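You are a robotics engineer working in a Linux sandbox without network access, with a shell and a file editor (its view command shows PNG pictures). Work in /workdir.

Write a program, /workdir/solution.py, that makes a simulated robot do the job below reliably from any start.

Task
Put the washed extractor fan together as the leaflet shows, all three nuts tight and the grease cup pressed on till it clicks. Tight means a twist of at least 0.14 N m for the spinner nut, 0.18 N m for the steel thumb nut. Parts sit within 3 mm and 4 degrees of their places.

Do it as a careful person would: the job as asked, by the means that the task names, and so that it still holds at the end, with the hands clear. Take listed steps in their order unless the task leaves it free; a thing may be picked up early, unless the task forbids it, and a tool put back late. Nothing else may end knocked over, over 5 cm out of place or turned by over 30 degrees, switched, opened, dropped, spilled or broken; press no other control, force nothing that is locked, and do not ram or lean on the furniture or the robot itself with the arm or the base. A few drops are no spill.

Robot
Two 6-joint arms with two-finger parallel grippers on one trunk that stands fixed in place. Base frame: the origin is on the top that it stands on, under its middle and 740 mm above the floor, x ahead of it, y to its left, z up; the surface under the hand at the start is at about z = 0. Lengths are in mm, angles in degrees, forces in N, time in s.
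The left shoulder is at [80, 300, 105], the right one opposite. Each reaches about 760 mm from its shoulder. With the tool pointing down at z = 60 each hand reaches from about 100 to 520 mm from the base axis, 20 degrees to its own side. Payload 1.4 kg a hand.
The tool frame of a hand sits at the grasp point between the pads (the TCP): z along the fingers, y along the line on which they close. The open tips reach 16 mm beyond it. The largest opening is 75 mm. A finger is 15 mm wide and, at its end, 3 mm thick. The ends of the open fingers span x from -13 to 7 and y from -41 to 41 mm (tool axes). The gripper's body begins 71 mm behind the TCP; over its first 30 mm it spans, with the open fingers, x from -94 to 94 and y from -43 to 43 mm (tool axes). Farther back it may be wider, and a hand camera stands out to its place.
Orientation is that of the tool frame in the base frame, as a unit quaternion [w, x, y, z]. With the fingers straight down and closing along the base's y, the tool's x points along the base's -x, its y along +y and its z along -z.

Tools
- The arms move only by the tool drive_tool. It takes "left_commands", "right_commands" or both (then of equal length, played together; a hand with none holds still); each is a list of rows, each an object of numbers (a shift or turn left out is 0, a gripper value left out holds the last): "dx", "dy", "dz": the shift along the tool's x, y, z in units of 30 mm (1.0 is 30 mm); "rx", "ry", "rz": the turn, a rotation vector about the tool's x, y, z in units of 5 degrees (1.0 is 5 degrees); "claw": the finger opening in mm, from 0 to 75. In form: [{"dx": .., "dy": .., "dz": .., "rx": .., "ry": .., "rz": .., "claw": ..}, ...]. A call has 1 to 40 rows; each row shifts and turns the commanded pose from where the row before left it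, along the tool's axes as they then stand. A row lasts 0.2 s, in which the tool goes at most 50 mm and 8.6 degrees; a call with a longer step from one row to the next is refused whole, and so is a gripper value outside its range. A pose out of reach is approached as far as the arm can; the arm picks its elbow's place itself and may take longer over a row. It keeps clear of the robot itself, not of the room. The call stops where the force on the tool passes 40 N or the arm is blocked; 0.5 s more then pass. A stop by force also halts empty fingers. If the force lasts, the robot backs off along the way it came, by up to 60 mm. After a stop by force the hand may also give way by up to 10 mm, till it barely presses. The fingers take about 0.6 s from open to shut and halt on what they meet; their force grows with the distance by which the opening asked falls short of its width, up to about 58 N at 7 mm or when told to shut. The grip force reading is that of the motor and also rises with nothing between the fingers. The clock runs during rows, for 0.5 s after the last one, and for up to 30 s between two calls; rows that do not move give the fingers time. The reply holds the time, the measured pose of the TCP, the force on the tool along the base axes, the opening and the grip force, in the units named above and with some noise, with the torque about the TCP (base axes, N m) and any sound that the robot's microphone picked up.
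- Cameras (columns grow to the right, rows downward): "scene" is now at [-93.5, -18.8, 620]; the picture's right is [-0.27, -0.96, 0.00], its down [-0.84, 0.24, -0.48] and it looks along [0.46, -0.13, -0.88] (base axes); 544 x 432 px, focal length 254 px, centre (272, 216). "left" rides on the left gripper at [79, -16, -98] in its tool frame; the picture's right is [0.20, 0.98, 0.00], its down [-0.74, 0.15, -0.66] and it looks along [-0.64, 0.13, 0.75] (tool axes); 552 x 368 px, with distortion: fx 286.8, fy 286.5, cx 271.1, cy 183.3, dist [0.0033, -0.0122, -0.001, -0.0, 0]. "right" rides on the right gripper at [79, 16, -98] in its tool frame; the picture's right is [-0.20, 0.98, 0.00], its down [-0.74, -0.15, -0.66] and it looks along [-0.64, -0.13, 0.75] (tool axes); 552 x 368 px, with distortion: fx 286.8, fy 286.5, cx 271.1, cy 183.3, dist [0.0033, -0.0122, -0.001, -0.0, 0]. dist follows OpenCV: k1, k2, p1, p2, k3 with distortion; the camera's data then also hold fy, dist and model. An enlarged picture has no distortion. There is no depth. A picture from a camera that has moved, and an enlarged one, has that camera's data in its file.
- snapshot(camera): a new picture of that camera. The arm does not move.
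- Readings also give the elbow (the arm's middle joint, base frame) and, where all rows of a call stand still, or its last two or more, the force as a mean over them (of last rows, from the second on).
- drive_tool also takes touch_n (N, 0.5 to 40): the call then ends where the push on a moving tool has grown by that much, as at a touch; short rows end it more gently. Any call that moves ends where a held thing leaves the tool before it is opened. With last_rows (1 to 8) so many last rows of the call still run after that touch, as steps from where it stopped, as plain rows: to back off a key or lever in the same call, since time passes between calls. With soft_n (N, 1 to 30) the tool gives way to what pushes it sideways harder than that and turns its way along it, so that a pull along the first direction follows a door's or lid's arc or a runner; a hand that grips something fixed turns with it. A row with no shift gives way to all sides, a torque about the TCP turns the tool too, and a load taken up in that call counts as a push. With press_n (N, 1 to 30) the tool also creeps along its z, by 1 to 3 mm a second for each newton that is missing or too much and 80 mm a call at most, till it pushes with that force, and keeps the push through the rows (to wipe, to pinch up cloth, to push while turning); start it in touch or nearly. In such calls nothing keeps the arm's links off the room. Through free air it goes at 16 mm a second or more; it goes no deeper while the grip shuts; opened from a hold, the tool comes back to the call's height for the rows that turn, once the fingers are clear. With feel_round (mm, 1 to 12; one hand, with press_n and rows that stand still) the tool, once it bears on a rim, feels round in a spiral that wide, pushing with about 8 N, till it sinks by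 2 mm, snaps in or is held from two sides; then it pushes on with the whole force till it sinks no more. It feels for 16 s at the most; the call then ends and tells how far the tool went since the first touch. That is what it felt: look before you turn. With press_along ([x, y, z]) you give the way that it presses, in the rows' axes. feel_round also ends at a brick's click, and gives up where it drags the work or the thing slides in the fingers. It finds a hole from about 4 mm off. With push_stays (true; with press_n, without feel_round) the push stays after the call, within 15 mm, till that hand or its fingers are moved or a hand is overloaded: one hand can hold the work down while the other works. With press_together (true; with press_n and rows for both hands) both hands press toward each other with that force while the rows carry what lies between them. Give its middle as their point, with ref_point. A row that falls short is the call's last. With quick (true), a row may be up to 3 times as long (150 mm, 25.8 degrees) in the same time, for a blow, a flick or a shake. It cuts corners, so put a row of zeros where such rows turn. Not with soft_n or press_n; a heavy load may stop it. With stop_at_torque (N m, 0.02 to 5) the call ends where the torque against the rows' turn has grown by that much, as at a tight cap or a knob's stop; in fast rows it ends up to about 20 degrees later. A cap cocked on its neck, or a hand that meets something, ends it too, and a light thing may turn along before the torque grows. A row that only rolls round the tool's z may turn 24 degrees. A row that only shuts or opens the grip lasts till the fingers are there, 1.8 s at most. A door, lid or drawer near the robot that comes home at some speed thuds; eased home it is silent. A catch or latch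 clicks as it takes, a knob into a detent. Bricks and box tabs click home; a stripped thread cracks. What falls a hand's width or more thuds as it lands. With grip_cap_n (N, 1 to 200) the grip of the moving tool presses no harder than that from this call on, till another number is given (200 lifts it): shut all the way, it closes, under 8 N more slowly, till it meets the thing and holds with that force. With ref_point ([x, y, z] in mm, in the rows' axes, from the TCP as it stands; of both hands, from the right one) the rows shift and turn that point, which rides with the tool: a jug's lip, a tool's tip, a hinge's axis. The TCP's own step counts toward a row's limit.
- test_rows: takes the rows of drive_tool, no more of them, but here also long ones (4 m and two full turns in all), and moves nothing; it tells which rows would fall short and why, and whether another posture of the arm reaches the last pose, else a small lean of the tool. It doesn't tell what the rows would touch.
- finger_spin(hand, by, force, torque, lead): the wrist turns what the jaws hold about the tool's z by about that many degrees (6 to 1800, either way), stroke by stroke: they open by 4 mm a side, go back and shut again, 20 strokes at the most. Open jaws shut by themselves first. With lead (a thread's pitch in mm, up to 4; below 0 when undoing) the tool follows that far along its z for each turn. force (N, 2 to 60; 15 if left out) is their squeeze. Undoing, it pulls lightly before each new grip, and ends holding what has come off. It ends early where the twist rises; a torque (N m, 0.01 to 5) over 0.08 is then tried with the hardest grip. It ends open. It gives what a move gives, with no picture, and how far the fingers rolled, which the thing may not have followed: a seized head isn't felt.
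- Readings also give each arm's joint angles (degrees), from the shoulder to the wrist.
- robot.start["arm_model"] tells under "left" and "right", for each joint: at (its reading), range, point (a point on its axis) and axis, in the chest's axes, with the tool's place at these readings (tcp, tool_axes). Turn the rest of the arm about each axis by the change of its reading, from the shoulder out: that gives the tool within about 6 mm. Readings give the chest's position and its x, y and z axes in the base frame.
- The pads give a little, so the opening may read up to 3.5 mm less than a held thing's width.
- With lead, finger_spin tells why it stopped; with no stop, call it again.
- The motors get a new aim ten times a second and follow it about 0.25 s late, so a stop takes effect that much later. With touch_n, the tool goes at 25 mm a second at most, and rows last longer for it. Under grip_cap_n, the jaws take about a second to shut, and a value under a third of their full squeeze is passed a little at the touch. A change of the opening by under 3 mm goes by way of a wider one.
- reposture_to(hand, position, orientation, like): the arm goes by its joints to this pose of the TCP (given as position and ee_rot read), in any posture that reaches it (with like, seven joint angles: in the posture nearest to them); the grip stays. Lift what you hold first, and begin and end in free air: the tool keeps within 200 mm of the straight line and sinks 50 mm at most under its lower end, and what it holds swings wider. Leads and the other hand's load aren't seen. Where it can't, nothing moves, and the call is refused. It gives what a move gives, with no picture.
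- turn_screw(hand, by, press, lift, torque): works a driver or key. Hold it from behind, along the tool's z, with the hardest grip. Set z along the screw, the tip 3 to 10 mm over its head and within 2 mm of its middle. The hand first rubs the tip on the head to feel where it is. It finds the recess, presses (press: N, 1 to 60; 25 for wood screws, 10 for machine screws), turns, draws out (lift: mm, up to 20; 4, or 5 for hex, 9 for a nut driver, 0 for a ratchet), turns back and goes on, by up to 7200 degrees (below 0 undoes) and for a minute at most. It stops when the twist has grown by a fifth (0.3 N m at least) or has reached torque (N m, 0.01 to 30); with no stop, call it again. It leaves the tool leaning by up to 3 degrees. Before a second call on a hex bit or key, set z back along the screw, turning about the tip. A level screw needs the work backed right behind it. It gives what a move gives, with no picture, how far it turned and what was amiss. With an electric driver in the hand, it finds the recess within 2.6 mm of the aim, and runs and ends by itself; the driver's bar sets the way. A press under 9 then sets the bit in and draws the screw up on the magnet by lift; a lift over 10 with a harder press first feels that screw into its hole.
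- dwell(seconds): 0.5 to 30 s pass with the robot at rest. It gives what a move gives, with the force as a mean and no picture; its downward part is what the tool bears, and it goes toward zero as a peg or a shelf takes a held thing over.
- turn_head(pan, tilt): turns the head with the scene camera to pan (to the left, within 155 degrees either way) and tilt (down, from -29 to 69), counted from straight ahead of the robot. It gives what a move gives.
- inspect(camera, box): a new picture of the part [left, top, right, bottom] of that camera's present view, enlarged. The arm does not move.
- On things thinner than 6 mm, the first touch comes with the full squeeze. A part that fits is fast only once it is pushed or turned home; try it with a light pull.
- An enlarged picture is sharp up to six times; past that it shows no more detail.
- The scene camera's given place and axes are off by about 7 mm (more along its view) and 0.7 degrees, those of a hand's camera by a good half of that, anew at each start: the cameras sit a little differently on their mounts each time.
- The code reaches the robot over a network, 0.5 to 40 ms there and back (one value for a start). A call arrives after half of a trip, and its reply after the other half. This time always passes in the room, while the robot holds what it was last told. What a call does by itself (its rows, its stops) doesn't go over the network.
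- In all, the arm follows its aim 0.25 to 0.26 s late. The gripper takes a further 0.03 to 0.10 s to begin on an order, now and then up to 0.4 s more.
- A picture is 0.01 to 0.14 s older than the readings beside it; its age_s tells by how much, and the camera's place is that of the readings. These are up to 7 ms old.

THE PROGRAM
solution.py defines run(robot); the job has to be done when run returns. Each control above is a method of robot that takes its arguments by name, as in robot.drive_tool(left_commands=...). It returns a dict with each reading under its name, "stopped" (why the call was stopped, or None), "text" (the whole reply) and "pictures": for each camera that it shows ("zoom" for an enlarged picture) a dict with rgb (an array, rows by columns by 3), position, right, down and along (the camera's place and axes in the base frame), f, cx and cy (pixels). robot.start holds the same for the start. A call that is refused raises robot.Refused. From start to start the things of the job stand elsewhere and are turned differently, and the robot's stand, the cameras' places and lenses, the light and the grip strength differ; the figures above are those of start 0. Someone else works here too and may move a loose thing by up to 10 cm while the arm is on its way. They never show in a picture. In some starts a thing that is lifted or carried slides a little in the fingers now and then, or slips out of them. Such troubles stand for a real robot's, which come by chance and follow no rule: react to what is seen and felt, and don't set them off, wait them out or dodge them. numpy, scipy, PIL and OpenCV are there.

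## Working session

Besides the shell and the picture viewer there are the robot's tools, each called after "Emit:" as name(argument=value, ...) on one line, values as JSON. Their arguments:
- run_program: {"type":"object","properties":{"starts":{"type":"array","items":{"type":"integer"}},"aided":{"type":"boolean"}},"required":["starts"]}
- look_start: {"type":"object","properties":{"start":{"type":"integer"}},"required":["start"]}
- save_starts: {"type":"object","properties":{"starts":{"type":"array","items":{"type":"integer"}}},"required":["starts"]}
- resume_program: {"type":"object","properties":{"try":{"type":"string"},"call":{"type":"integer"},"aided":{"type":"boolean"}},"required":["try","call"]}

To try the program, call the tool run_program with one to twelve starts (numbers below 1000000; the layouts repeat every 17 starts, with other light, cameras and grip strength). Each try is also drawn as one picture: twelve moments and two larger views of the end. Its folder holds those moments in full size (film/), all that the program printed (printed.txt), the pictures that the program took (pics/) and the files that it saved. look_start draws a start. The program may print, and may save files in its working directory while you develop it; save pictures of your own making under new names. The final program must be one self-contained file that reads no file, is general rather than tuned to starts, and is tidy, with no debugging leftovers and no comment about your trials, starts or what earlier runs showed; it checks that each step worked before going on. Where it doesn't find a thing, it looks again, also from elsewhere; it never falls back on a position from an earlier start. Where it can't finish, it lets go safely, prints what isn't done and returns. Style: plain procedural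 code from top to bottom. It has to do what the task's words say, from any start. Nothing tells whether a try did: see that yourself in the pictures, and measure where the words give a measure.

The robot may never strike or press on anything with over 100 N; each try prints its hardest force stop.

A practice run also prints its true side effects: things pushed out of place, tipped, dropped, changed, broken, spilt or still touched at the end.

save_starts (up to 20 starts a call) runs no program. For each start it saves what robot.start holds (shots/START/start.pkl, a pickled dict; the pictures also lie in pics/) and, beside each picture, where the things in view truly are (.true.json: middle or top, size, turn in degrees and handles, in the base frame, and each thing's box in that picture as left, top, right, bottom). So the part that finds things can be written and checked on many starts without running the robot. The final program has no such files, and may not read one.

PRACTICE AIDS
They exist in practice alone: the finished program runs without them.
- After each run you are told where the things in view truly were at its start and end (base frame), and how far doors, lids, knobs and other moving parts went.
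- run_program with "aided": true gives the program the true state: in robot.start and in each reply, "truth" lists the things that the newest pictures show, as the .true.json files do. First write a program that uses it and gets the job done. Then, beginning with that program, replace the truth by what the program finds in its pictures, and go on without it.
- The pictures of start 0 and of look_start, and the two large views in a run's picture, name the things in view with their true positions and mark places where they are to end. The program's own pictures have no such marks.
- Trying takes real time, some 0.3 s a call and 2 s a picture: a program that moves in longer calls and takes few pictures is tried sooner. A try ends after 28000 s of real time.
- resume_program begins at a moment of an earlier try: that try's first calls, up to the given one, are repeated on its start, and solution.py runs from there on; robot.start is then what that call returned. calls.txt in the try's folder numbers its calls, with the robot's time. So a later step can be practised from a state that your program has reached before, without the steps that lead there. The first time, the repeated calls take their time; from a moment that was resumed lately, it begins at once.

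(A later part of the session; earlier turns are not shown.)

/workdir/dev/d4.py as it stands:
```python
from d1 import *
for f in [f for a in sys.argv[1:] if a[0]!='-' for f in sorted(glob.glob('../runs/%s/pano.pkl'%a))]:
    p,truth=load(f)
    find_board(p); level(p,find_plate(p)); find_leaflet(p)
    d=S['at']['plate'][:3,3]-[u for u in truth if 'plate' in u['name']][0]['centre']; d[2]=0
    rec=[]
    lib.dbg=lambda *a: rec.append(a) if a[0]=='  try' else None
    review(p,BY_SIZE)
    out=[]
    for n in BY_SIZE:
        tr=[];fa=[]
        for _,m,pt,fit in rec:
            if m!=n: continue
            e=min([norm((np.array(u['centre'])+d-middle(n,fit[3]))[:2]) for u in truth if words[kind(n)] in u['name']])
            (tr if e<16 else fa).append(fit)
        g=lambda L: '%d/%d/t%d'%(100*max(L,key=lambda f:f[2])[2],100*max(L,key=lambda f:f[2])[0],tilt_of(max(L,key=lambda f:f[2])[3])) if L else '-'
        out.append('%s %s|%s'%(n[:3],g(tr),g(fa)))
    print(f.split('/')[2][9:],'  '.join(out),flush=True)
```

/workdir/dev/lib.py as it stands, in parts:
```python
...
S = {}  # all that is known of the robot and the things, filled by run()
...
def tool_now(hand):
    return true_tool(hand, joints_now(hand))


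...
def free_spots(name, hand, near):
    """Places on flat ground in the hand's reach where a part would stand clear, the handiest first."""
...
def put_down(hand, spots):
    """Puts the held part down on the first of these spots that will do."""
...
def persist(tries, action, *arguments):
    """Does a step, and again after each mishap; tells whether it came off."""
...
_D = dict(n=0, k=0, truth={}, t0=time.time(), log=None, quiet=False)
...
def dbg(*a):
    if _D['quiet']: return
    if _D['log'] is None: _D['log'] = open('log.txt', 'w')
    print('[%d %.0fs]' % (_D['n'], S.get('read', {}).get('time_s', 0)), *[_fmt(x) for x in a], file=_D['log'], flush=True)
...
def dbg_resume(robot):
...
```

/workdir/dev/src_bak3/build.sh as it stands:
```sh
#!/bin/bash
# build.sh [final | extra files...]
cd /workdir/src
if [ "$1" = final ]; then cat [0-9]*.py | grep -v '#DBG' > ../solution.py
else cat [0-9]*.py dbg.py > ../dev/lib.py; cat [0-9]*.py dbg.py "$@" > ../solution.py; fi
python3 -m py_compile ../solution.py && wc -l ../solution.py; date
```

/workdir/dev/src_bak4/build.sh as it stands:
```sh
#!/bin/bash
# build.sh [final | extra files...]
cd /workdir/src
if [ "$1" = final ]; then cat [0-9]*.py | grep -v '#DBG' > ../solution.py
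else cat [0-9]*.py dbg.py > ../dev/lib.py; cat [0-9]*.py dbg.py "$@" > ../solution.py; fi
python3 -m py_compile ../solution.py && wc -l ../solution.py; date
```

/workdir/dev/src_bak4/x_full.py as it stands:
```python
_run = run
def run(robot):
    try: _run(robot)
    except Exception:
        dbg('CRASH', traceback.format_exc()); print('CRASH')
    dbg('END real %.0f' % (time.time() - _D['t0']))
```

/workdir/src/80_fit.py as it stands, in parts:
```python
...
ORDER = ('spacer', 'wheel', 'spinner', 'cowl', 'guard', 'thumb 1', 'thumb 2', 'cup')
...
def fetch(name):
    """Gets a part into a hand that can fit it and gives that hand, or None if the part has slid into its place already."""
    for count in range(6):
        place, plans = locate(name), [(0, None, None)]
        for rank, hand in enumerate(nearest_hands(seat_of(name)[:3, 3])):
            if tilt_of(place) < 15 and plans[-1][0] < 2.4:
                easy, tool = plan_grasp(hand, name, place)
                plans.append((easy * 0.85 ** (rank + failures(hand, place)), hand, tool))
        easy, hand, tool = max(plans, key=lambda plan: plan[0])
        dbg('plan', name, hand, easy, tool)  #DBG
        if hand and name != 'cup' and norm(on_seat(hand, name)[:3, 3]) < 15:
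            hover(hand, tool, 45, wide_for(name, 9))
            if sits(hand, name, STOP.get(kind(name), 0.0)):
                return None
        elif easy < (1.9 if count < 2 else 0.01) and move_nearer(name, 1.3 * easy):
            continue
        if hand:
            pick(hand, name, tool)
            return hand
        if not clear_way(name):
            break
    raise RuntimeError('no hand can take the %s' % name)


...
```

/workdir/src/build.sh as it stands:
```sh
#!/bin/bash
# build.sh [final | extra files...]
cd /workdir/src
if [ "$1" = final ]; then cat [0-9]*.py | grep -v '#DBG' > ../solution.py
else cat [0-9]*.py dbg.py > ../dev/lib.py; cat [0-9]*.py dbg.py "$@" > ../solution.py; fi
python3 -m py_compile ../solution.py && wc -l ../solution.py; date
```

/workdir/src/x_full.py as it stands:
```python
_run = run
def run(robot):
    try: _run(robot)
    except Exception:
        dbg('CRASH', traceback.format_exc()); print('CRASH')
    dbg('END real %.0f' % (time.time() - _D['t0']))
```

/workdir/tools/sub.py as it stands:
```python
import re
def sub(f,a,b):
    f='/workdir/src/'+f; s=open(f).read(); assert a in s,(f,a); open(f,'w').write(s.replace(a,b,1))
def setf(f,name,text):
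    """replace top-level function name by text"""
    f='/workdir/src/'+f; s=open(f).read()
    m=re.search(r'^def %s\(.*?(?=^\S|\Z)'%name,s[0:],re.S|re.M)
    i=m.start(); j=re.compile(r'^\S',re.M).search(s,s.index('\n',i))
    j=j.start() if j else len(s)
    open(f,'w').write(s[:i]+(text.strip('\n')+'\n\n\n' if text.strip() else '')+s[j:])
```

```bash
cd /workdir/dev; cat > /tmp/e.py <<'E'
from sub import *
sub('80_fit.py',"""    for count in range(6):
        place, plans""","""    for hand, other in S['held'].items():
        if other:
            put_down(hand, free_spots(other, hand, tool_now(hand)[:3, 3]))
    for count in range(6):
        place, plans""")
E
PYTHONPATH=../tools python3 /tmp/e.py
cat > ../src/x_res.py <<'E'


def run(robot):
    try:
        dbg_resume(robot); S.setdefault('earlier', (None, None)); S.setdefault('not there', []); _D['max_troubles'] = 5
        for name in ORDER[len(S['fitted']):][:1]:
            persist(10, fit, name)
    except Exception:
        dbg('CRASH', traceback.format_exc()); print('CRASH')
    dbg('END real %.0f' % (time.time() - _D['t0']))
E
../src/build.sh x_res.py; grep -n '^32[3-7] ' ../runs/028_start77/calls.txt | cut -c1-120
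```

```text
2076 ../solution.py
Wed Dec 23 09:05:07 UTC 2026
323:323 345.4 s drive_tool
324:324 345.4 s snapshot
325:325 345.4 s snapshot
326:326 346.2 s reposture_to
327:327 346.9 s drive_tool
```

Emit:
resume_program(try="028_start77", call=325, aided=true)

```text
start 77: the program ran to its end; ended at 791 s after 348 calls; force stops 0; side effects: none; picture: runs/029_start77/film.png
truly, at the start (base frame, mm): fan motor plate middle [386.0, 228.0, 68.0], turned -174.0 degrees; shaft spacer middle [129.0, 71.0, 5.0], turned 117.0 degrees; fan wheel middle [171.0, 452.0, 23.0], turned 171.0 degrees; fan cowl middle [502.0, 593.0, 51.0], turned -127.0 degrees; wire guard middle [418.0, -131.0, 18.0], turned -16.0 degrees; spinner nut middle [144.0, 186.0, 10.0], turned -15.0 degrees; steel thumb nut middle [223.0, -46.0, 16.0], turned -32.0 degrees; steel thumb nut middle [217.0, -121.0, 16.0], turned -46.0 degrees; grease cup middle [467.0, 425.0, 24.0], turned 13.0 degrees; blue prep board middle [338.0, 212.0, 4.0], turned -90.0 degrees; fan leaflet middle [630.0, 236.0, 133.0], turned -89.0 degrees; orange t-shirt middle [284.0, -642.0, 10.0], its own corners (two of the hem, then the upper outer ends) [[492.0, -809.0, 2.0], [489.0, -501.0, 14.0], [261.0, -527.0, 12.0], [259.0, -774.0, 4.0]], the middle of its top edge [83.0, -627.0, 13.0], 63% lying open
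truly, at the end (base frame, mm): fan motor plate middle [386.0, 228.0, 68.0], turned -174.0 degrees; fan wheel middle [385.0, 233.0, 70.0], turned 110.0 degrees; fan cowl middle [502.0, 593.0, 51.0], turned -127.0 degrees; wire guard middle [418.0, -131.0, 18.0], turned -16.0 degrees; spinner nut middle [386.0, 228.0, 97.0], turned 168.0 degrees; steel thumb nut middle [223.0, -46.0, 16.0], turned -32.0 degrees; steel thumb nut middle [217.0, -121.0, 16.0], turned -46.0 degrees; grease cup middle [467.0, 425.0, 24.0], turned 13.0 degrees; blue prep board middle [338.0, 212.0, 4.0], turned -90.0 degrees; fan leaflet middle [630.0, 236.0, 133.0], turned -89.0 degrees
Mishap: the spinner has left the fingers.
```

```bash
cd /workdir; cut -c1-220 runs/029_start77/log.txt | grep -v 'stroke \|tighten\|  at \|settle' | head -70
```

```text
[325 345s] resumed /workdir/runs/028_start77/state/325.pkl 0.47
[325 345s] SAVE fetched spinner real 172 cpu 1 rss 87
[328 348s] TROUBLE RuntimeError('the spinner has left the fingers') fit:1873 > put_on:1688 > offer:1680 > check_hold:1490
[330 348s] SAVE trouble real 175 cpu 1 rss 92
[346 356s] gone spinner (0.27 1.00 -0.20 P[388.4  244.06  93.32] z[0.015, -0.019, 1.0] h-3.9)
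[346 356s]   try spinner [20.  2. 14.] (0.24 1.00 -0.27 P[22.05  2.23  0.59] z[0.005, 0.012, 1.0] h-0.0)
[346 356s]   try spinner [ 206. -106.   14.] (0.34 0.94 -0.16 P[ 211.32 -114.06    7.82] z[0.002, 0.019, 1.0] h0.0)
[346 356s]   try spinner [346. 208.  14.] (0.79 0.93 0.36 P[341.07 205.38  40.7 ] z[0.017, 0.008, -1.0] h-73.7)
[346 356s]   try spinner [358. 212.  14.] (0.79 0.93 0.36 P[341.05 205.37  40.72] z[0.017, 0.008, -1.0] h-73.7)
[346 356s]   try spinner [30. 32. 14.] (0.45 1.00 0.03 P[27.04 18.63 14.76] z[0.294, 0.953, 0.079] h-16.3)
[346 356s]   try spinner [334. 260.  14.] (0.42 0.53 -0.03 P[321.79 252.32  20.08] z[-0.013, 0.005, 1.0] h0.0)
[346 356s]   try spinner [292. 248.  14.] (0.30 0.80 -0.15 P[281.87 237.33  19.5 ] z[0.026, -0.003, 1.0] h0.0)
[346 356s]   try spinner [20. 32. 14.] (0.45 1.00 0.09 P[15.33 38.48 15.64] z[-0.279, -0.959, -0.059] h-16.8)
[346 356s] found spinner None (((340.00 200.00 30.00) 37.00 180))
[362 368s]   try spinner [20.  2. 14.] (0.24 1.00 -0.27 P[22.03  2.35  0.59] z[0.004, 0.011, 1.0] h-0.0)
[362 368s]   try spinner [ 206. -108.   14.] (0.33 1.00 -0.18 P[ 211.67 -114.79    8.3 ] z[0.008, 0.015, 1.0] h-0.0)
[362 368s]   try spinner [346. 208.  14.] (0.80 0.93 0.42 P[341.21 205.54  40.69] z[0.019, -0.015, -1.0] h-73.7)
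[362 368s]   try spinner [358. 212.  14.] (0.80 0.93 0.41 P[341.18 205.53  40.72] z[0.019, -0.015, -1.0] h-73.7)
[362 368s]   try spinner [334. 260.  14.] (0.47 0.53 0.02 P[322.15 252.98  19.93] z[-0.022, 0.005, 1.0] h0.0)
[362 368s]   try spinner [30. 32. 14.] (0.53 1.00 0.04 P[25.28 17.34 15.25] z[0.186, 0.981, 0.059] h-10.1)
[362 368s]   try spinner [294. 250.  14.] (0.25 0.86 -0.19 P[280.98 241.87  20.68] z[0.007, 0.002, 1.0] h-0.0)
[362 368s]   try spinner [ 186. -218.   14.] (0.34 1.00 -0.03 P[ 169.95 -211.26   21.89] z[0.99, -0.022, 0.142] h-0.8)
[362 368s] found spinner P[341.21 205.54  40.69] z[0.019, -0.015, -1.0] h-73.7 (((340.00 200.00 30.00) 37.00 180))
[363 368s] locate spinner (0.80 0.94 0.40 P[340.56 204.79  41.48] z[0.02, -0.005, -1.0] h-73.7) (((340.00 200.00 30.00) 37.00 180))
[363 368s] plan spinner None 0 None
[363 368s] move wheel left P[ 3.34 -0.   37.76] z[-0.174, 0.0, -0.985] h-149.6 P[320. 460.   8.] z[0.0, 0.0, 1.0] h10.0
[368 383s] sight wheel (0.92 0.90 0.41 P[388.8  233.58  53.36] z[-0.009, -0.0, 1.0] h38.1) (((386.00 233.00 70.00) 110.00 0))
[370 388s] sight wheel (0.84 0.84 0.38 P[388.86 234.    53.79] z[-0.005, 0.002, 1.0] h37.9) (((386.00 233.00 70.00) 110.00 0))
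[372 393s] grasp wheel [ 0.43 -0.53  0.13] (0.00 0.20 0.90) [-11.59  14.6   95.1   61.3   -0.4    4.3 ]
[375 398s] hold wheel [ 0.25 -0.18  0.36  0.09  0.13 -0.05] 0.87 (172.52 172.52 150.14 151.00) 38.40 (((385.00 233.00 133.00) 110.00 0))
[377 404s] resync [ 0.08  0.02  0.02 -0.4  -0.01  0.  ] [ 0.06 -0.29  0.19 -0.24 -0.07 -0.15]
[379 407s] put down wheel 0.61 P[320. 460.   8.] z[-0.0, -0.0, 1.0] h80.7
[396 415s] locate spinner (0.83 1.00 0.51 P[341.12 204.99  40.69] z[0.015, -0.002, -1.0] h-73.7) (((340.00 200.00 30.00) 37.00 180))
[396 415s] move spinner left P[6.43 0.   3.34] z[-0.643, -0.0, 0.766] h132.4 P[233.82  67.36  27.88] z[0.618, -0.736, -0.276] h21.8
[400 428s] resync [-0.39  0.21  0.12  0.   -0.    0.1 ] [-0.23  0.42  0.41 -0.07  0.22 -0.06]
[401 428s] sight spinner (0.99 1.00 0.39 P[340.44 203.92  39.49] z[-0.006, -0.01, -1.0] h-73.7) (((340.00 200.00 30.00) 37.00 180))
[403 432s] sight spinner (0.99 1.00 0.45 P[340.69 203.8   39.23] z[-0.019, 0.002, -1.0] h-73.8) (((340.00 200.00 30.00) 37.00 180))
[416 444s] grasp spinner [ 2.68  0.2  -1.89] (-2.40 -0.10 4.00) [-46.58  26.41 109.81  64.1   35.6  -65.5 ]
[419 447s] hold spinner [ 1.04  0.29  0.75 -0.14 -0.17 -0.31] 1.00 (33.29 23.25 25.05 27.22) 28.40 (((339.00 202.00 51.00) 37.00 177))
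[424 456s] put down spinner -1.40 P[233.49  67.21  27.26] z[0.651, -0.721, -0.236] h26.7
[440 465s] gone spinner (0.60 1.00 0.08 P[223.01  68.05  26.34] z[0.668, -0.696, -0.263] h26.5)
[440 465s]   try spinner [234.  62.  14.] (0.64 1.00 0.16 P[221.2   59.84  24.53] z[0.901, 0.407, -0.152] h-88.8)
[440 465s]   try spinner [20.  2. 14.] (0.30 1.00 -0.12 P[16.75  2.36 20.09] z[0.01, -0.061, -0.998] h-73.7)
[440 465s]   try spinner [ 206. -108.   14.] (0.30 1.00 -0.25 P[ 211.03 -114.25    7.95] z[0.021, 0.023, 1.0] h-0.0)
[440 465s]   try spinner [272. 456.  14.] (0.17 0.66 -0.17 P[270.73 452.68   8.12] z[-0.008, -0.001, 1.0] h-0.0)
[440 465s]   try spinner [30. 32. 14.] (0.48 1.00 0.04 P[26.98 18.86 14.65] z[0.293, 0.952, 0.09] h-16.2)
[440 465s]   try spinner [334. 226.  14.] (0.15 0.37 -0.09 P[318.33 215.95  36.25] z[-0.505, 0.863, -0.004] h30.5)
[440 465s]   try spinner [294. 250.  14.] (0.24 0.78 -0.20 P[281.94 236.23  19.51] z[0.019, -0.002, 1.0] h0.0)
[440 465s]   try spinner [296. 138.  14.] (0.61 1.00 0.19 P[290.   135.6   36.65] z[0.105, -0.987, -0.122] h7.4)
[440 465s]   new spinner [234.  62.  14.] (0.73 1.00 0.40 P[231.17  62.37  19.66] z[-0.463, -0.073, 0.884] h0.6)
[440 465s]   new spinner [338. 228.  14.] (0.33 0.53 0.14 P[317.37 230.48  32.81] z[0.81, 0.265, 0.523] h-12.0)
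[440 465s]   new spinner [214.  84.  14.] (0.72 1.00 0.45 P[229.46  60.16  26.08] z[0.081, 0.513, -0.855] h-53.2)
[440 465s] found spinner P[229.46  60.16  26.08] z[0.081, 0.513, -0.855] h-53.2 (((229.00 56.00 23.00) 36.00 87))
[441 465s] locate wheel (0.88 1.00 0.50 P[316.15 456.53  12.21] z[-0.004, 0.005, 1.0] h8.6) (((314.00 457.00 24.00) 153.00 0))
[441 465s] plan wheel left 3.32 P[313.44 454.67  49.98] z[0.14, 0.104, -0.985] h-141.4
[446 478s] sight wheel (0.93 0.91 0.43 P[319.1  460.57   8.4 ] z[-0.003, -0.008, 1.0] h8.6) (((314.00 457.00 24.00) 153.00 0))
[448 484s] sight wheel (0.87 0.87 0.42 P[319.21 460.65   8.5 ] z[-0.001, -0.008, 1.0] h8.5) (((314.00 457.00 24.00) 153.00 0))
[450 489s] grasp wheel [ 0.42  0.15 -0.  ] (-0.70 0.30 -0.20) [ 31.15   9.48 111.9   49.92   0.27   4.31]
[453 492s] hold wheel [-0.22 -0.21  0.15 -0.02  0.08  0.1 ] 0.90 (200.69 200.69 175.53 174.62) 38.40 (((312.00 456.00 42.00) 153.00 1))
[453 492s] SAVE fetched wheel real 325 cpu 52 rss 352
[456 499s] hold wheel [-0.06 -0.    0.06  0.08 -0.23 -0.06] 0.87 (168.96 168.96 147.26 147.65) 38.40 (((384.00 233.00 138.00) 110.00 0))
[461 502s] measure wheel [ 0.39 -0.09 -0.51  0.03 -0.02 -0.19  0.01 -0.02 -0.06 -0.03 -0.06 -0.01] ((0.89 0.71) (0.90 0.26) (0.90 0.71) (0.87 0.25) (0.95 0.63) (0.82 0.54))
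[466 503s] measure wheel [ 0.06  0.26  0.11  0.02 -0.03 -0.23 -0.04 -0.01  0.05 -0.04 -0.04  0.22] ((0.88 0.71) (0.85 0.26) (0.91 0.70) (0.84 0.26) (0.97 0.61) (0.82 0.50))
[472 510s] SAVE on wheel real 345 cpu 56 rss 352
[479 514s] measure wheel [-0.33  0.13  0.46 -0.06 -0.08 -0.16 -0.23  0.21 -0.04  0.25 -0.23  0.02] ((0.92 0.87) (0.86 0.38) (0.91 0.87) (0.84 0.40) (0.89 0.79) (0.81 0.43))
[479 514s] SAVE placed wheel real 350 cpu 56 rss 352
[479 514s] SAVE done wheel real 350 cpu 56 rss 352
[492 519s] gone spinner (0.67 1.00 0.29 P[229.63  60.09  25.94] z[0.071, 0.517, -0.853] h-53.0)
[492 519s]   try spinner [234.  62.  14.] (0.63 1.00 0.16 P[221.24  60.01  24.43] z[0.909, 0.388, -0.15] h-89.5)
[492 519s]   try spinner [20.  4. 14.] (0.19 1.00 -0.12 P[18.27  2.94 15.59] z[-0.21, 0.977, -0.043] h12.6)
```

View /workdir/runs/029_start77/film.png

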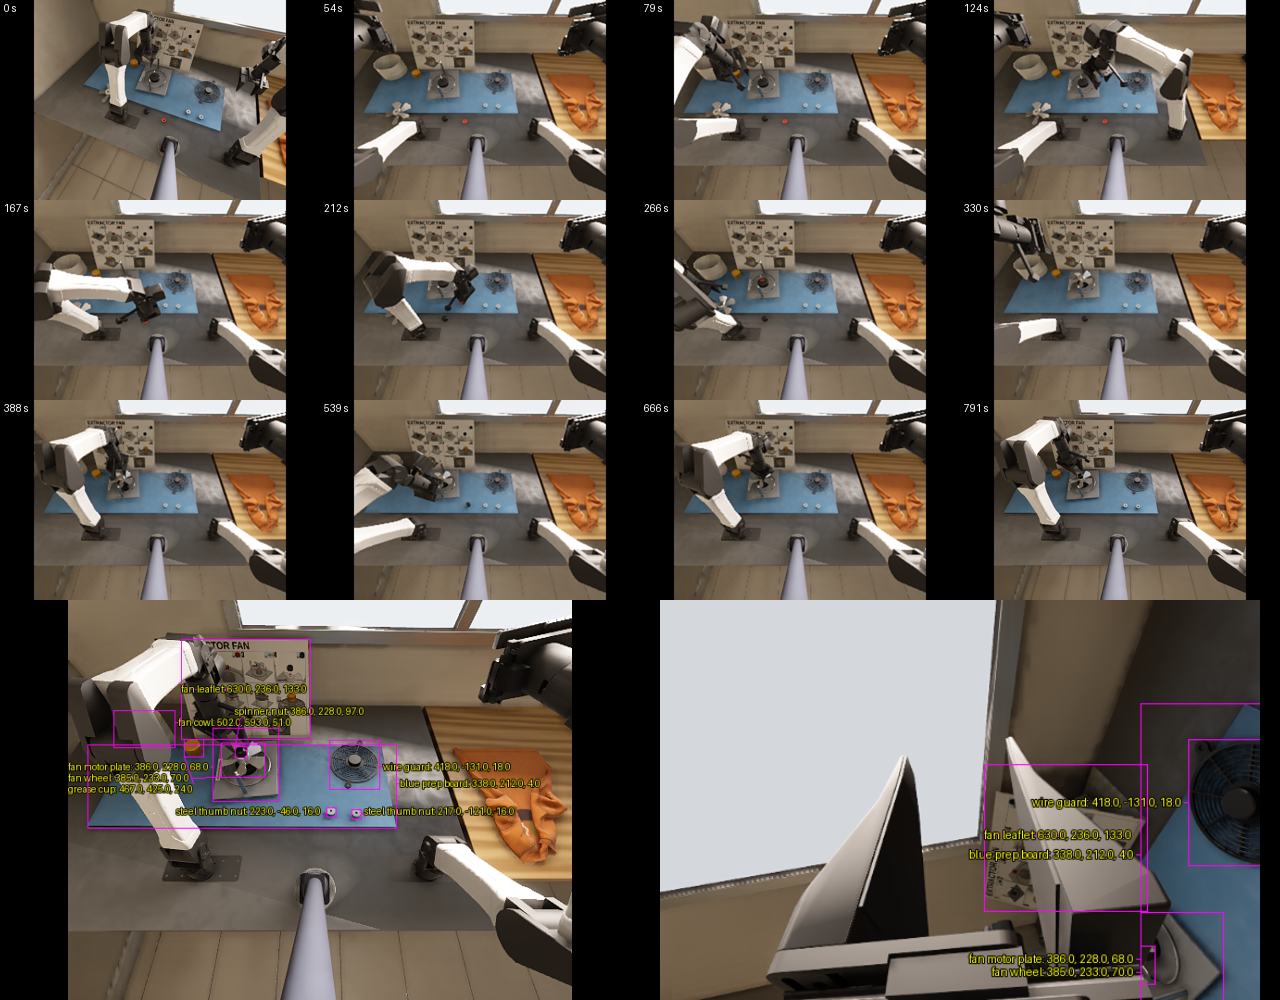

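```bash
cd /workdir; cut -c1-200 runs/029_start77/log.txt | grep -v 'stroke \|tighten\|  at \|settle\|  try' | tail -32; ls runs/029_start77/dbg | tr '\n' ' '
```

```text
[513 541s] found spinner P[224.17  68.54  20.83] z[0.598, -0.799, 0.06] h34.8 (((229.00 56.00 23.00) 36.00 87))
[514 541s] locate spinner (0.80 1.00 0.49 P[225.6   68.79  20.04] z[0.622, -0.782, 0.051] h36.8) (((229.00 56.00 23.00) 36.00 87))
[514 541s] plan spinner None 0 None
[514 541s] move spinner right P[ 7.66  0.   17.43] z[-0.766, 0.0, -0.643] h118.3 P[239.06  57.41  12.12] z[0.094, 0.259, 0.961] h121.1
[520 558s] sight spinner (0.73 1.00 0.43 P[225.31  65.71  23.83] z[0.622, -0.782, 0.033] h37.4) (((229.00 56.00 23.00) 36.00 87))
[522 561s] sight spinner (0.73 1.00 0.48 P[225.68  65.26  23.  ] z[0.622, -0.782, 0.041] h37.1) (((229.00 56.00 23.00) 36.00 87))
[524 566s] grasp spinner [ 0.26  0.02 -0.32] (-0.80 -0.80 -1.10) [ 43.79  21.28 116.78  29.79  35.7  -97.5 ]
[527 570s] hold spinner [-0.74  0.3   0.8  -0.17  0.31  0.28] 0.87 (39.75 39.75 31.17 23.75) 28.60 (((229.00 55.00 43.00) 36.00 87))
[532 580s] put down spinner -1.44 P[238.93  57.4   12.18] z[0.107, 0.26, 0.96] h121.2
[548 589s] gone spinner (0.59 1.00 0.15 P[234.69  59.41  12.8 ] z[0.13, 0.229, 0.965] h120.7)
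[548 589s] found spinner P[238.06  61.95   7.8 ] z[-0.021, -0.015, 1.0] h-0.0 (((236.00 57.00 18.00) 112.00 0))
[549 589s] locate spinner (0.88 1.00 0.82 P[237.97  61.56   7.8 ] z[-0.013, 0.002, 1.0] h0.0) (((236.00 57.00 18.00) 112.00 0))
[549 589s] plan spinner left 3.28 P[235.5   64.09  28.23] z[0.124, -0.135, -0.983] h129.9
[553 598s] resync [-0.03  0.01  0.79 -0.41 -0.02  0.  ] [-0.11  0.32  0.43 -0.36 -0.2   0.09]
[554 598s] sight spinner (0.90 1.00 0.66 P[238.09  60.45   8.02] z[-0.004, 0.014, 1.0] h-0.0) (((236.00 57.00 18.00) 112.00 0))
[556 600s] sight spinner (0.99 1.00 0.80 P[238.35  61.05   7.94] z[0.002, 0.017, 1.0] h-0.0) (((236.00 57.00 18.00) 112.00 0))
[559 603s] grasp spinner [ 0.82 -0.1  -0.15] (0.30 0.50 0.30) [-53.47  10.11 115.14  45.23  -0.69   0.5 ]
[562 606s] hold spinner [-0.39 -0.05  0.45 -0.42 -0.3   0.15] 0.97 (64.02 64.02 54.08 55.85) 28.80 (((236.00 57.00 38.00) 112.00 0))
[562 606s] SAVE fetched spinner real 430 cpu 76 rss 352
[564 610s] resync [-0.    0.33 -0.8   0.48  0.1   0.  ] [ 0.23  0.62 -0.73  0.41  0.27  0.35]
[565 610s] hold spinner [-0.11  0.04  0.23 -0.03  0.28 -0.02] 0.88 (41.99 41.99 34.71 37.81) 28.80 (((385.00 227.00 133.00) 168.00 1))
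[570 611s] measure spinner [ 0.06 -0.23 -0.63  0.15  0.09  0.05 -0.35  0.1   0.62 -0.16  0.49 -0.05] ((0.90 0.69) (0.82 0.09) (0.80 0.62) (0.87 0.31) (0.88 0.28) (0.81 0.40))
[575 613s] measure spinner [ 0.12  0.08  0.36  0.14  0.17  0.02 -0.07  0.01  0.12 -0.33 -0.15  0.05] ((0.86 0.68) (0.77 0.08) (0.81 0.60) (0.85 0.31) (0.91 0.27) (0.83 0.39))
[581 619s] SAVE on spinner real 447 cpu 78 rss 352
[588 622s] measure spinner [-0.46  0.46 -0.61  0.02 -0.05  0.01 -0.25  0.83  1.04 -0.14  0.3   0.  ] ((0.89 1.00) (0.73 0.08) (0.79 1.00) (0.83 0.34) (0.82 0.76) (0.82 0.41))
[588 622s] SAVE placed spinner real 452 cpu 79 rss 352
[588 622s] strokes left 245 45 0.00
[595 627s] measure spinner [-0.47 -0.13  0.55 -0.19 -0.11 -0.02 -0.12  0.06  0.33  0.02 -0.13 -0.  ] ((0.92 1.00) (0.83 0.05) (0.75 1.00) (0.89 0.30) (0.86 0.72) (0.83 0.41))
[653 770s]    ! drive_tool stopped in row 18 (left hand): the torque grew by the amount asked; the commanded pose is now the measured one (stopped in row 18 (left hand): the torque grew by the amount 
[673 791s] measure spinner [-0.24  0.2   0.06  0.24 -0.05 -0.09  0.28 -0.11 -0.15  0.19 -0.09 -0.  ] ((0.89 0.89) (0.93 0.06) (0.75 0.89) (0.82 0.50) (0.78 0.77) (0.79 0.43))
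[673 791s] SAVE done spinner real 620 cpu 82 rss 352
[673 791s] END real 620
0330_trouble.jpg 0363_1_locatespinner.jpg 0368_2_sightwheel.jpg 0370_3_sightwheel.jpg 0375_4_holdwheel.jpg 0396_5_locatespinner.jpg 0401_6_sightspinner.jpg 0403_7_sightspinner.jpg 0419_8_holdspinner.jpg 0441_9_locatewheel.jpg 0446_10_sightwheel.jpg 0448_11_sightwheel.jpg 0453_12_holdwheel.jpg 0456_13_holdwheel.jpg 0461_14_measurewheel.jpg 0466_15_measurewheel.jpg 0479_16_measurewheel.jpg 0514_17_locatespinner.jpg 0520_18_sightspinner.jpg 0522_19_sightspinner.jpg 0527_20_holdspinner.jpg 0549_21_locatespinner.jpg 0554_22_sightspinner.jpg 0556_23_sightspinner.jpg 0562_24_holdspinner.jpg 0565_25_holdspinner.jpg 0570_26_measurespinner.jpg 0575_27_measurespinner.jpg 0588_28_measurespinner.jpg 0595_29_measurespinner.jpg 0673_30_measurespinner.jpg 
```

```bash
cd /workdir; cd dev; (timeout 550 python3 d4.py '028*' '025*' > /tmp/a.txt & timeout 550 python3 d4.py '027*' '026*' > /tmp/b.txt; wait); cat /tmp/a.txt /tmp/b.txt | cut -c1-230
```

```text
68 cow 60/94/t0|-  gua 121/93/t0|-  whe 62/90/t0|-  cup 82/90/t0|-  spa -|-  spi 73/86/t0|-  thu 61/88/t0|-4/36/t1  thu -|11/50/t44
69 cow 64/99/t0|-  gua 122/91/t0|-  whe 47/94/t0|-1/48/t2  cup 80/90/t0|-  spa 86/90/t0|-  spi 70/89/t0|19/75/t171  thu 65/95/t0|-  thu 67/82/t0|-
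71 cow 58/95/t0|-8/41/t5  gua 112/91/t0|-  whe 62/92/t0|-  cup 82/93/t0|-  spa 84/88/t0|-  spi 82/90/t0|-  thu 68/92/t1|-  thu 64/83/t0|-
73 cow 58/92/t0|-10/36/t1  gua 119/85/t0|-  whe 54/92/t0|-4/40/t1  cup 73/89/t0|-  spa 79/92/t0|-  spi 78/90/t0|-  thu 73/87/t0|-  thu 71/88/t0|-13/38/t0
75 cow 59/95/t5|-10/39/t3  gua 139/94/t0|-  whe 55/93/t0|-2/40/t1  cup 84/91/t0|-  spa 69/91/t1|-  spi 82/91/t0|-  thu 65/92/t1|-  thu 71/88/t0|-
76 cow 65/97/t0|-  gua 136/94/t0|-  whe 62/92/t0|-  cup 91/91/t0|-  spa 87/91/t0|-  spi 71/89/t1|9/62/t1  thu 73/88/t0|-  thu 58/81/t0|16/68/t93
77 cow 59/96/t4|-10/41/t6  gua 141/96/t0|-  whe 50/92/t9|1/48/t1  cup 73/90/t1|-  spa 75/85/t0|-  spi 66/89/t1|10/54/t2  thu 66/84/t0|-  thu 65/84/t0|-
79 cow 62/96/t3|-  gua 135/95/t0|-  whe 60/96/t0|-  cup 88/93/t1|-  spa 92/96/t0|-  spi 75/91/t26|4/54/t179  thu 75/88/t0|-  thu 80/88/t0|-
80 cow 60/94/t0|-  gua 130/94/t1|-  whe 55/96/t0|-4/40/t2  cup 77/91/t0|-  spa 86/96/t0|-  spi 79/88/t0|-  thu 63/83/t0|-  thu 62/82/t0|-
82 cow 66/97/t5|-  gua 121/94/t0|-  whe 68/91/t0|-  cup 88/93/t0|-  spa 85/90/t0|-  spi 83/95/t0|-  thu 70/97/t1|-  thu 65/88/t0|-
83 cow 59/96/t4|-9/38/t0  gua 118/91/t0|-  whe 55/88/t0|-2/42/t1  cup 78/91/t1|-  spa 87/90/t0|-  spi 85/92/t0|-  thu 62/90/t1|-  thu 67/94/t46|-
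84 cow 58/97/t0|-13/32/t2  gua 137/95/t0|-  whe 58/95/t0|-1/39/t3  cup 84/90/t0|-  spa 93/89/t0|-  spi 101/97/t0|-  thu 83/94/t0|-  thu 79/94/t0|-
34 cow 63/96/t0|-  gua 131/94/t0|-  whe 68/93/t0|-  cup 82/91/t0|-  spa 7/87/t89|-  spi 75/86/t0|-  thu 70/94/t0|-  thu -|4/35/t88
36 cow 56/93/t0|-9/44/t7  gua 118/89/t0|-  whe 47/92/t0|-15/22/t2  cup 77/90/t1|-  spa 75/90/t0|-  spi 65/84/t0|-  thu 62/85/t0|-  thu 61/80/t0|-
38 cow 67/94/t3|-  gua 114/89/t0|-  whe 60/92/t0|-  cup 83/90/t0|-  spa 74/87/t0|-  spi 97/96/t1|-  thu 68/87/t0|-  thu 60/79/t0|12/56/t0
40 cow 69/98/t4|-  gua 119/92/t0|-  whe 65/92/t0|-  cup 87/89/t0|-  spa 84/92/t0|-  spi 76/85/t0|-  thu 71/83/t0|-  thu -|30/75/t43
42 cow 57/96/t0|-11/37/t5  gua 129/93/t0|-  whe 60/96/t0|-  cup 84/93/t1|-  spa 87/92/t0|-  spi 76/90/t0|-  thu 73/90/t1|-  thu 59/82/t0|0/35/t98
43 cow 64/97/t4|-  gua 133/95/t0|-  whe 52/94/t9|0/45/t2  cup 73/90/t1|-  spa 76/86/t0|-  spi 79/89/t1|-  thu 65/85/t0|-  thu 69/83/t0|-
44 cow 58/95/t0|-11/44/t6  gua 125/93/t0|-  whe 55/94/t0|-14/24/t2  cup 78/91/t1|-  spa 83/90/t0|-  spi 53/74/t0|13/55/t2  thu 68/81/t0|-  thu 61/86/t1|-
46 cow 55/93/t0|-8/40/t3  gua 127/94/t0|-  whe 50/92/t0|-7/38/t3  cup 77/89/t0|-  spa 84/90/t0|-  spi 75/89/t0|19/72/t94  thu 78/88/t0|-  thu 75/85/t0|-
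47 cow 65/95/t4|-  gua 129/94/t0|-  whe 70/94/t0|-  cup 98/90/t0|-  spa 51/88/t27|-  spi 66/85/t0|-  thu 67/86/t0|-  thu -|29/84/t44
48 cow 56/93/t4|-6/41/t5  gua 114/92/t0|-  whe 69/90/t0|-  cup 82/91/t1|-  spa 84/94/t0|-  spi 75/87/t0|-  thu 64/95/t0|-  thu 67/93/t0|-
50 cow 59/96/t0|-9/40/t7  gua 132/93/t0|-  whe 54/90/t0|-6/38/t1  cup 83/92/t0|-  spa 87/90/t0|-  spi 88/88/t0|-  thu 75/90/t1|-  thu 72/88/t0|-
51 cow 63/97/t0|-  gua 126/92/t0|-  whe 69/93/t0|-  cup 81/89/t0|-  spa 65/89/t0|-  spi 78/86/t0|-  thu 67/89/t0|-  thu -|13/67/t85
53 cow 63/99/t0|-  gua 129/92/t0|-  whe 57/94/t0|-3/44/t2  cup 75/86/t0|-  spa 83/93/t0|-  spi 69/80/t0|17/79/t172  thu 65/85/t0|-  thu 67/87/t0|-
55 cow 66/97/t3|-  gua 92/90/t1|-  whe 66/94/t0|-  cup 87/92/t1|-  spa 81/93/t0|-  spi 99/96/t0|-  thu 77/88/t0|-  thu 69/85/t0|-
57 cow 65/94/t3|-  gua 107/85/t0|-  whe 68/93/t0|-  cup 93/85/t1|-  spa 90/93/t0|-  spi 78/85/t0|-  thu 69/89/t0|-  thu -|13/62/t91
59 cow 65/98/t0|-  gua 121/90/t0|-  whe 60/90/t0|-  cup 88/92/t0|-  spa 90/95/t0|-  spi 78/88/t0|-  thu 72/87/t0|-  thu 68/87/t0|-
60 cow 59/95/t4|-9/43/t7  gua 136/94/t0|-  whe 54/93/t9|-3/45/t0  cup 71/91/t0|-  spa 80/90/t0|-  spi 80/90/t1|-  thu 69/82/t0|-  thu 73/89/t0|-
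61 cow 64/96/t0|-  gua 81/88/t2|-  whe 53/91/t0|-4/43/t1  cup 76/88/t1|-  spa 88/93/t0|-  spi 63/84/t0|16/55/t2  thu 62/84/t0|-  thu 57/84/t0|18/71/t93
63 cow 60/95/t0|-  gua 104/88/t0|-  whe 53/94/t0|-1/45/t2  cup 72/85/t1|-  spa 86/95/t0|-  spi 87/92/t1|-  thu 57/86/t0|-7/33/t0  thu 52/81/t0|2/54/t87
64 cow 57/93/t4|-9/41/t6  gua 130/93/t0|-  whe 66/93/t0|-  cup 96/88/t0|-  spa 83/87/t24|-  spi 70/84/t0|-  thu 76/91/t0|-  thu -|11/56/t0
65 cow 68/96/t4|-  gua 125/95/t0|-  whe 71/93/t0|-  cup 86/92/t0|-  spa 83/90/t0|-  spi 77/85/t0|-  thu 80/94/t0|-  thu 69/94/t1|-
67 cow 60/97/t0|-  gua 131/94/t0|-  whe 60/95/t0|-  cup 82/91/t0|-  spa 87/89/t0|-  spi 84/88/t0|-  thu 74/83/t0|-  thu 80/95/t0|-
```

```bash
cd /workdir; src/build.sh x_drop.py x_full.py; df -h /workdir | tail -1; du -sh runs
```

```text
2093 ../solution.py
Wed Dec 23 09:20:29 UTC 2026
/dev/vda        252G  9.7G   72G  12% /
8.2G	runs
```

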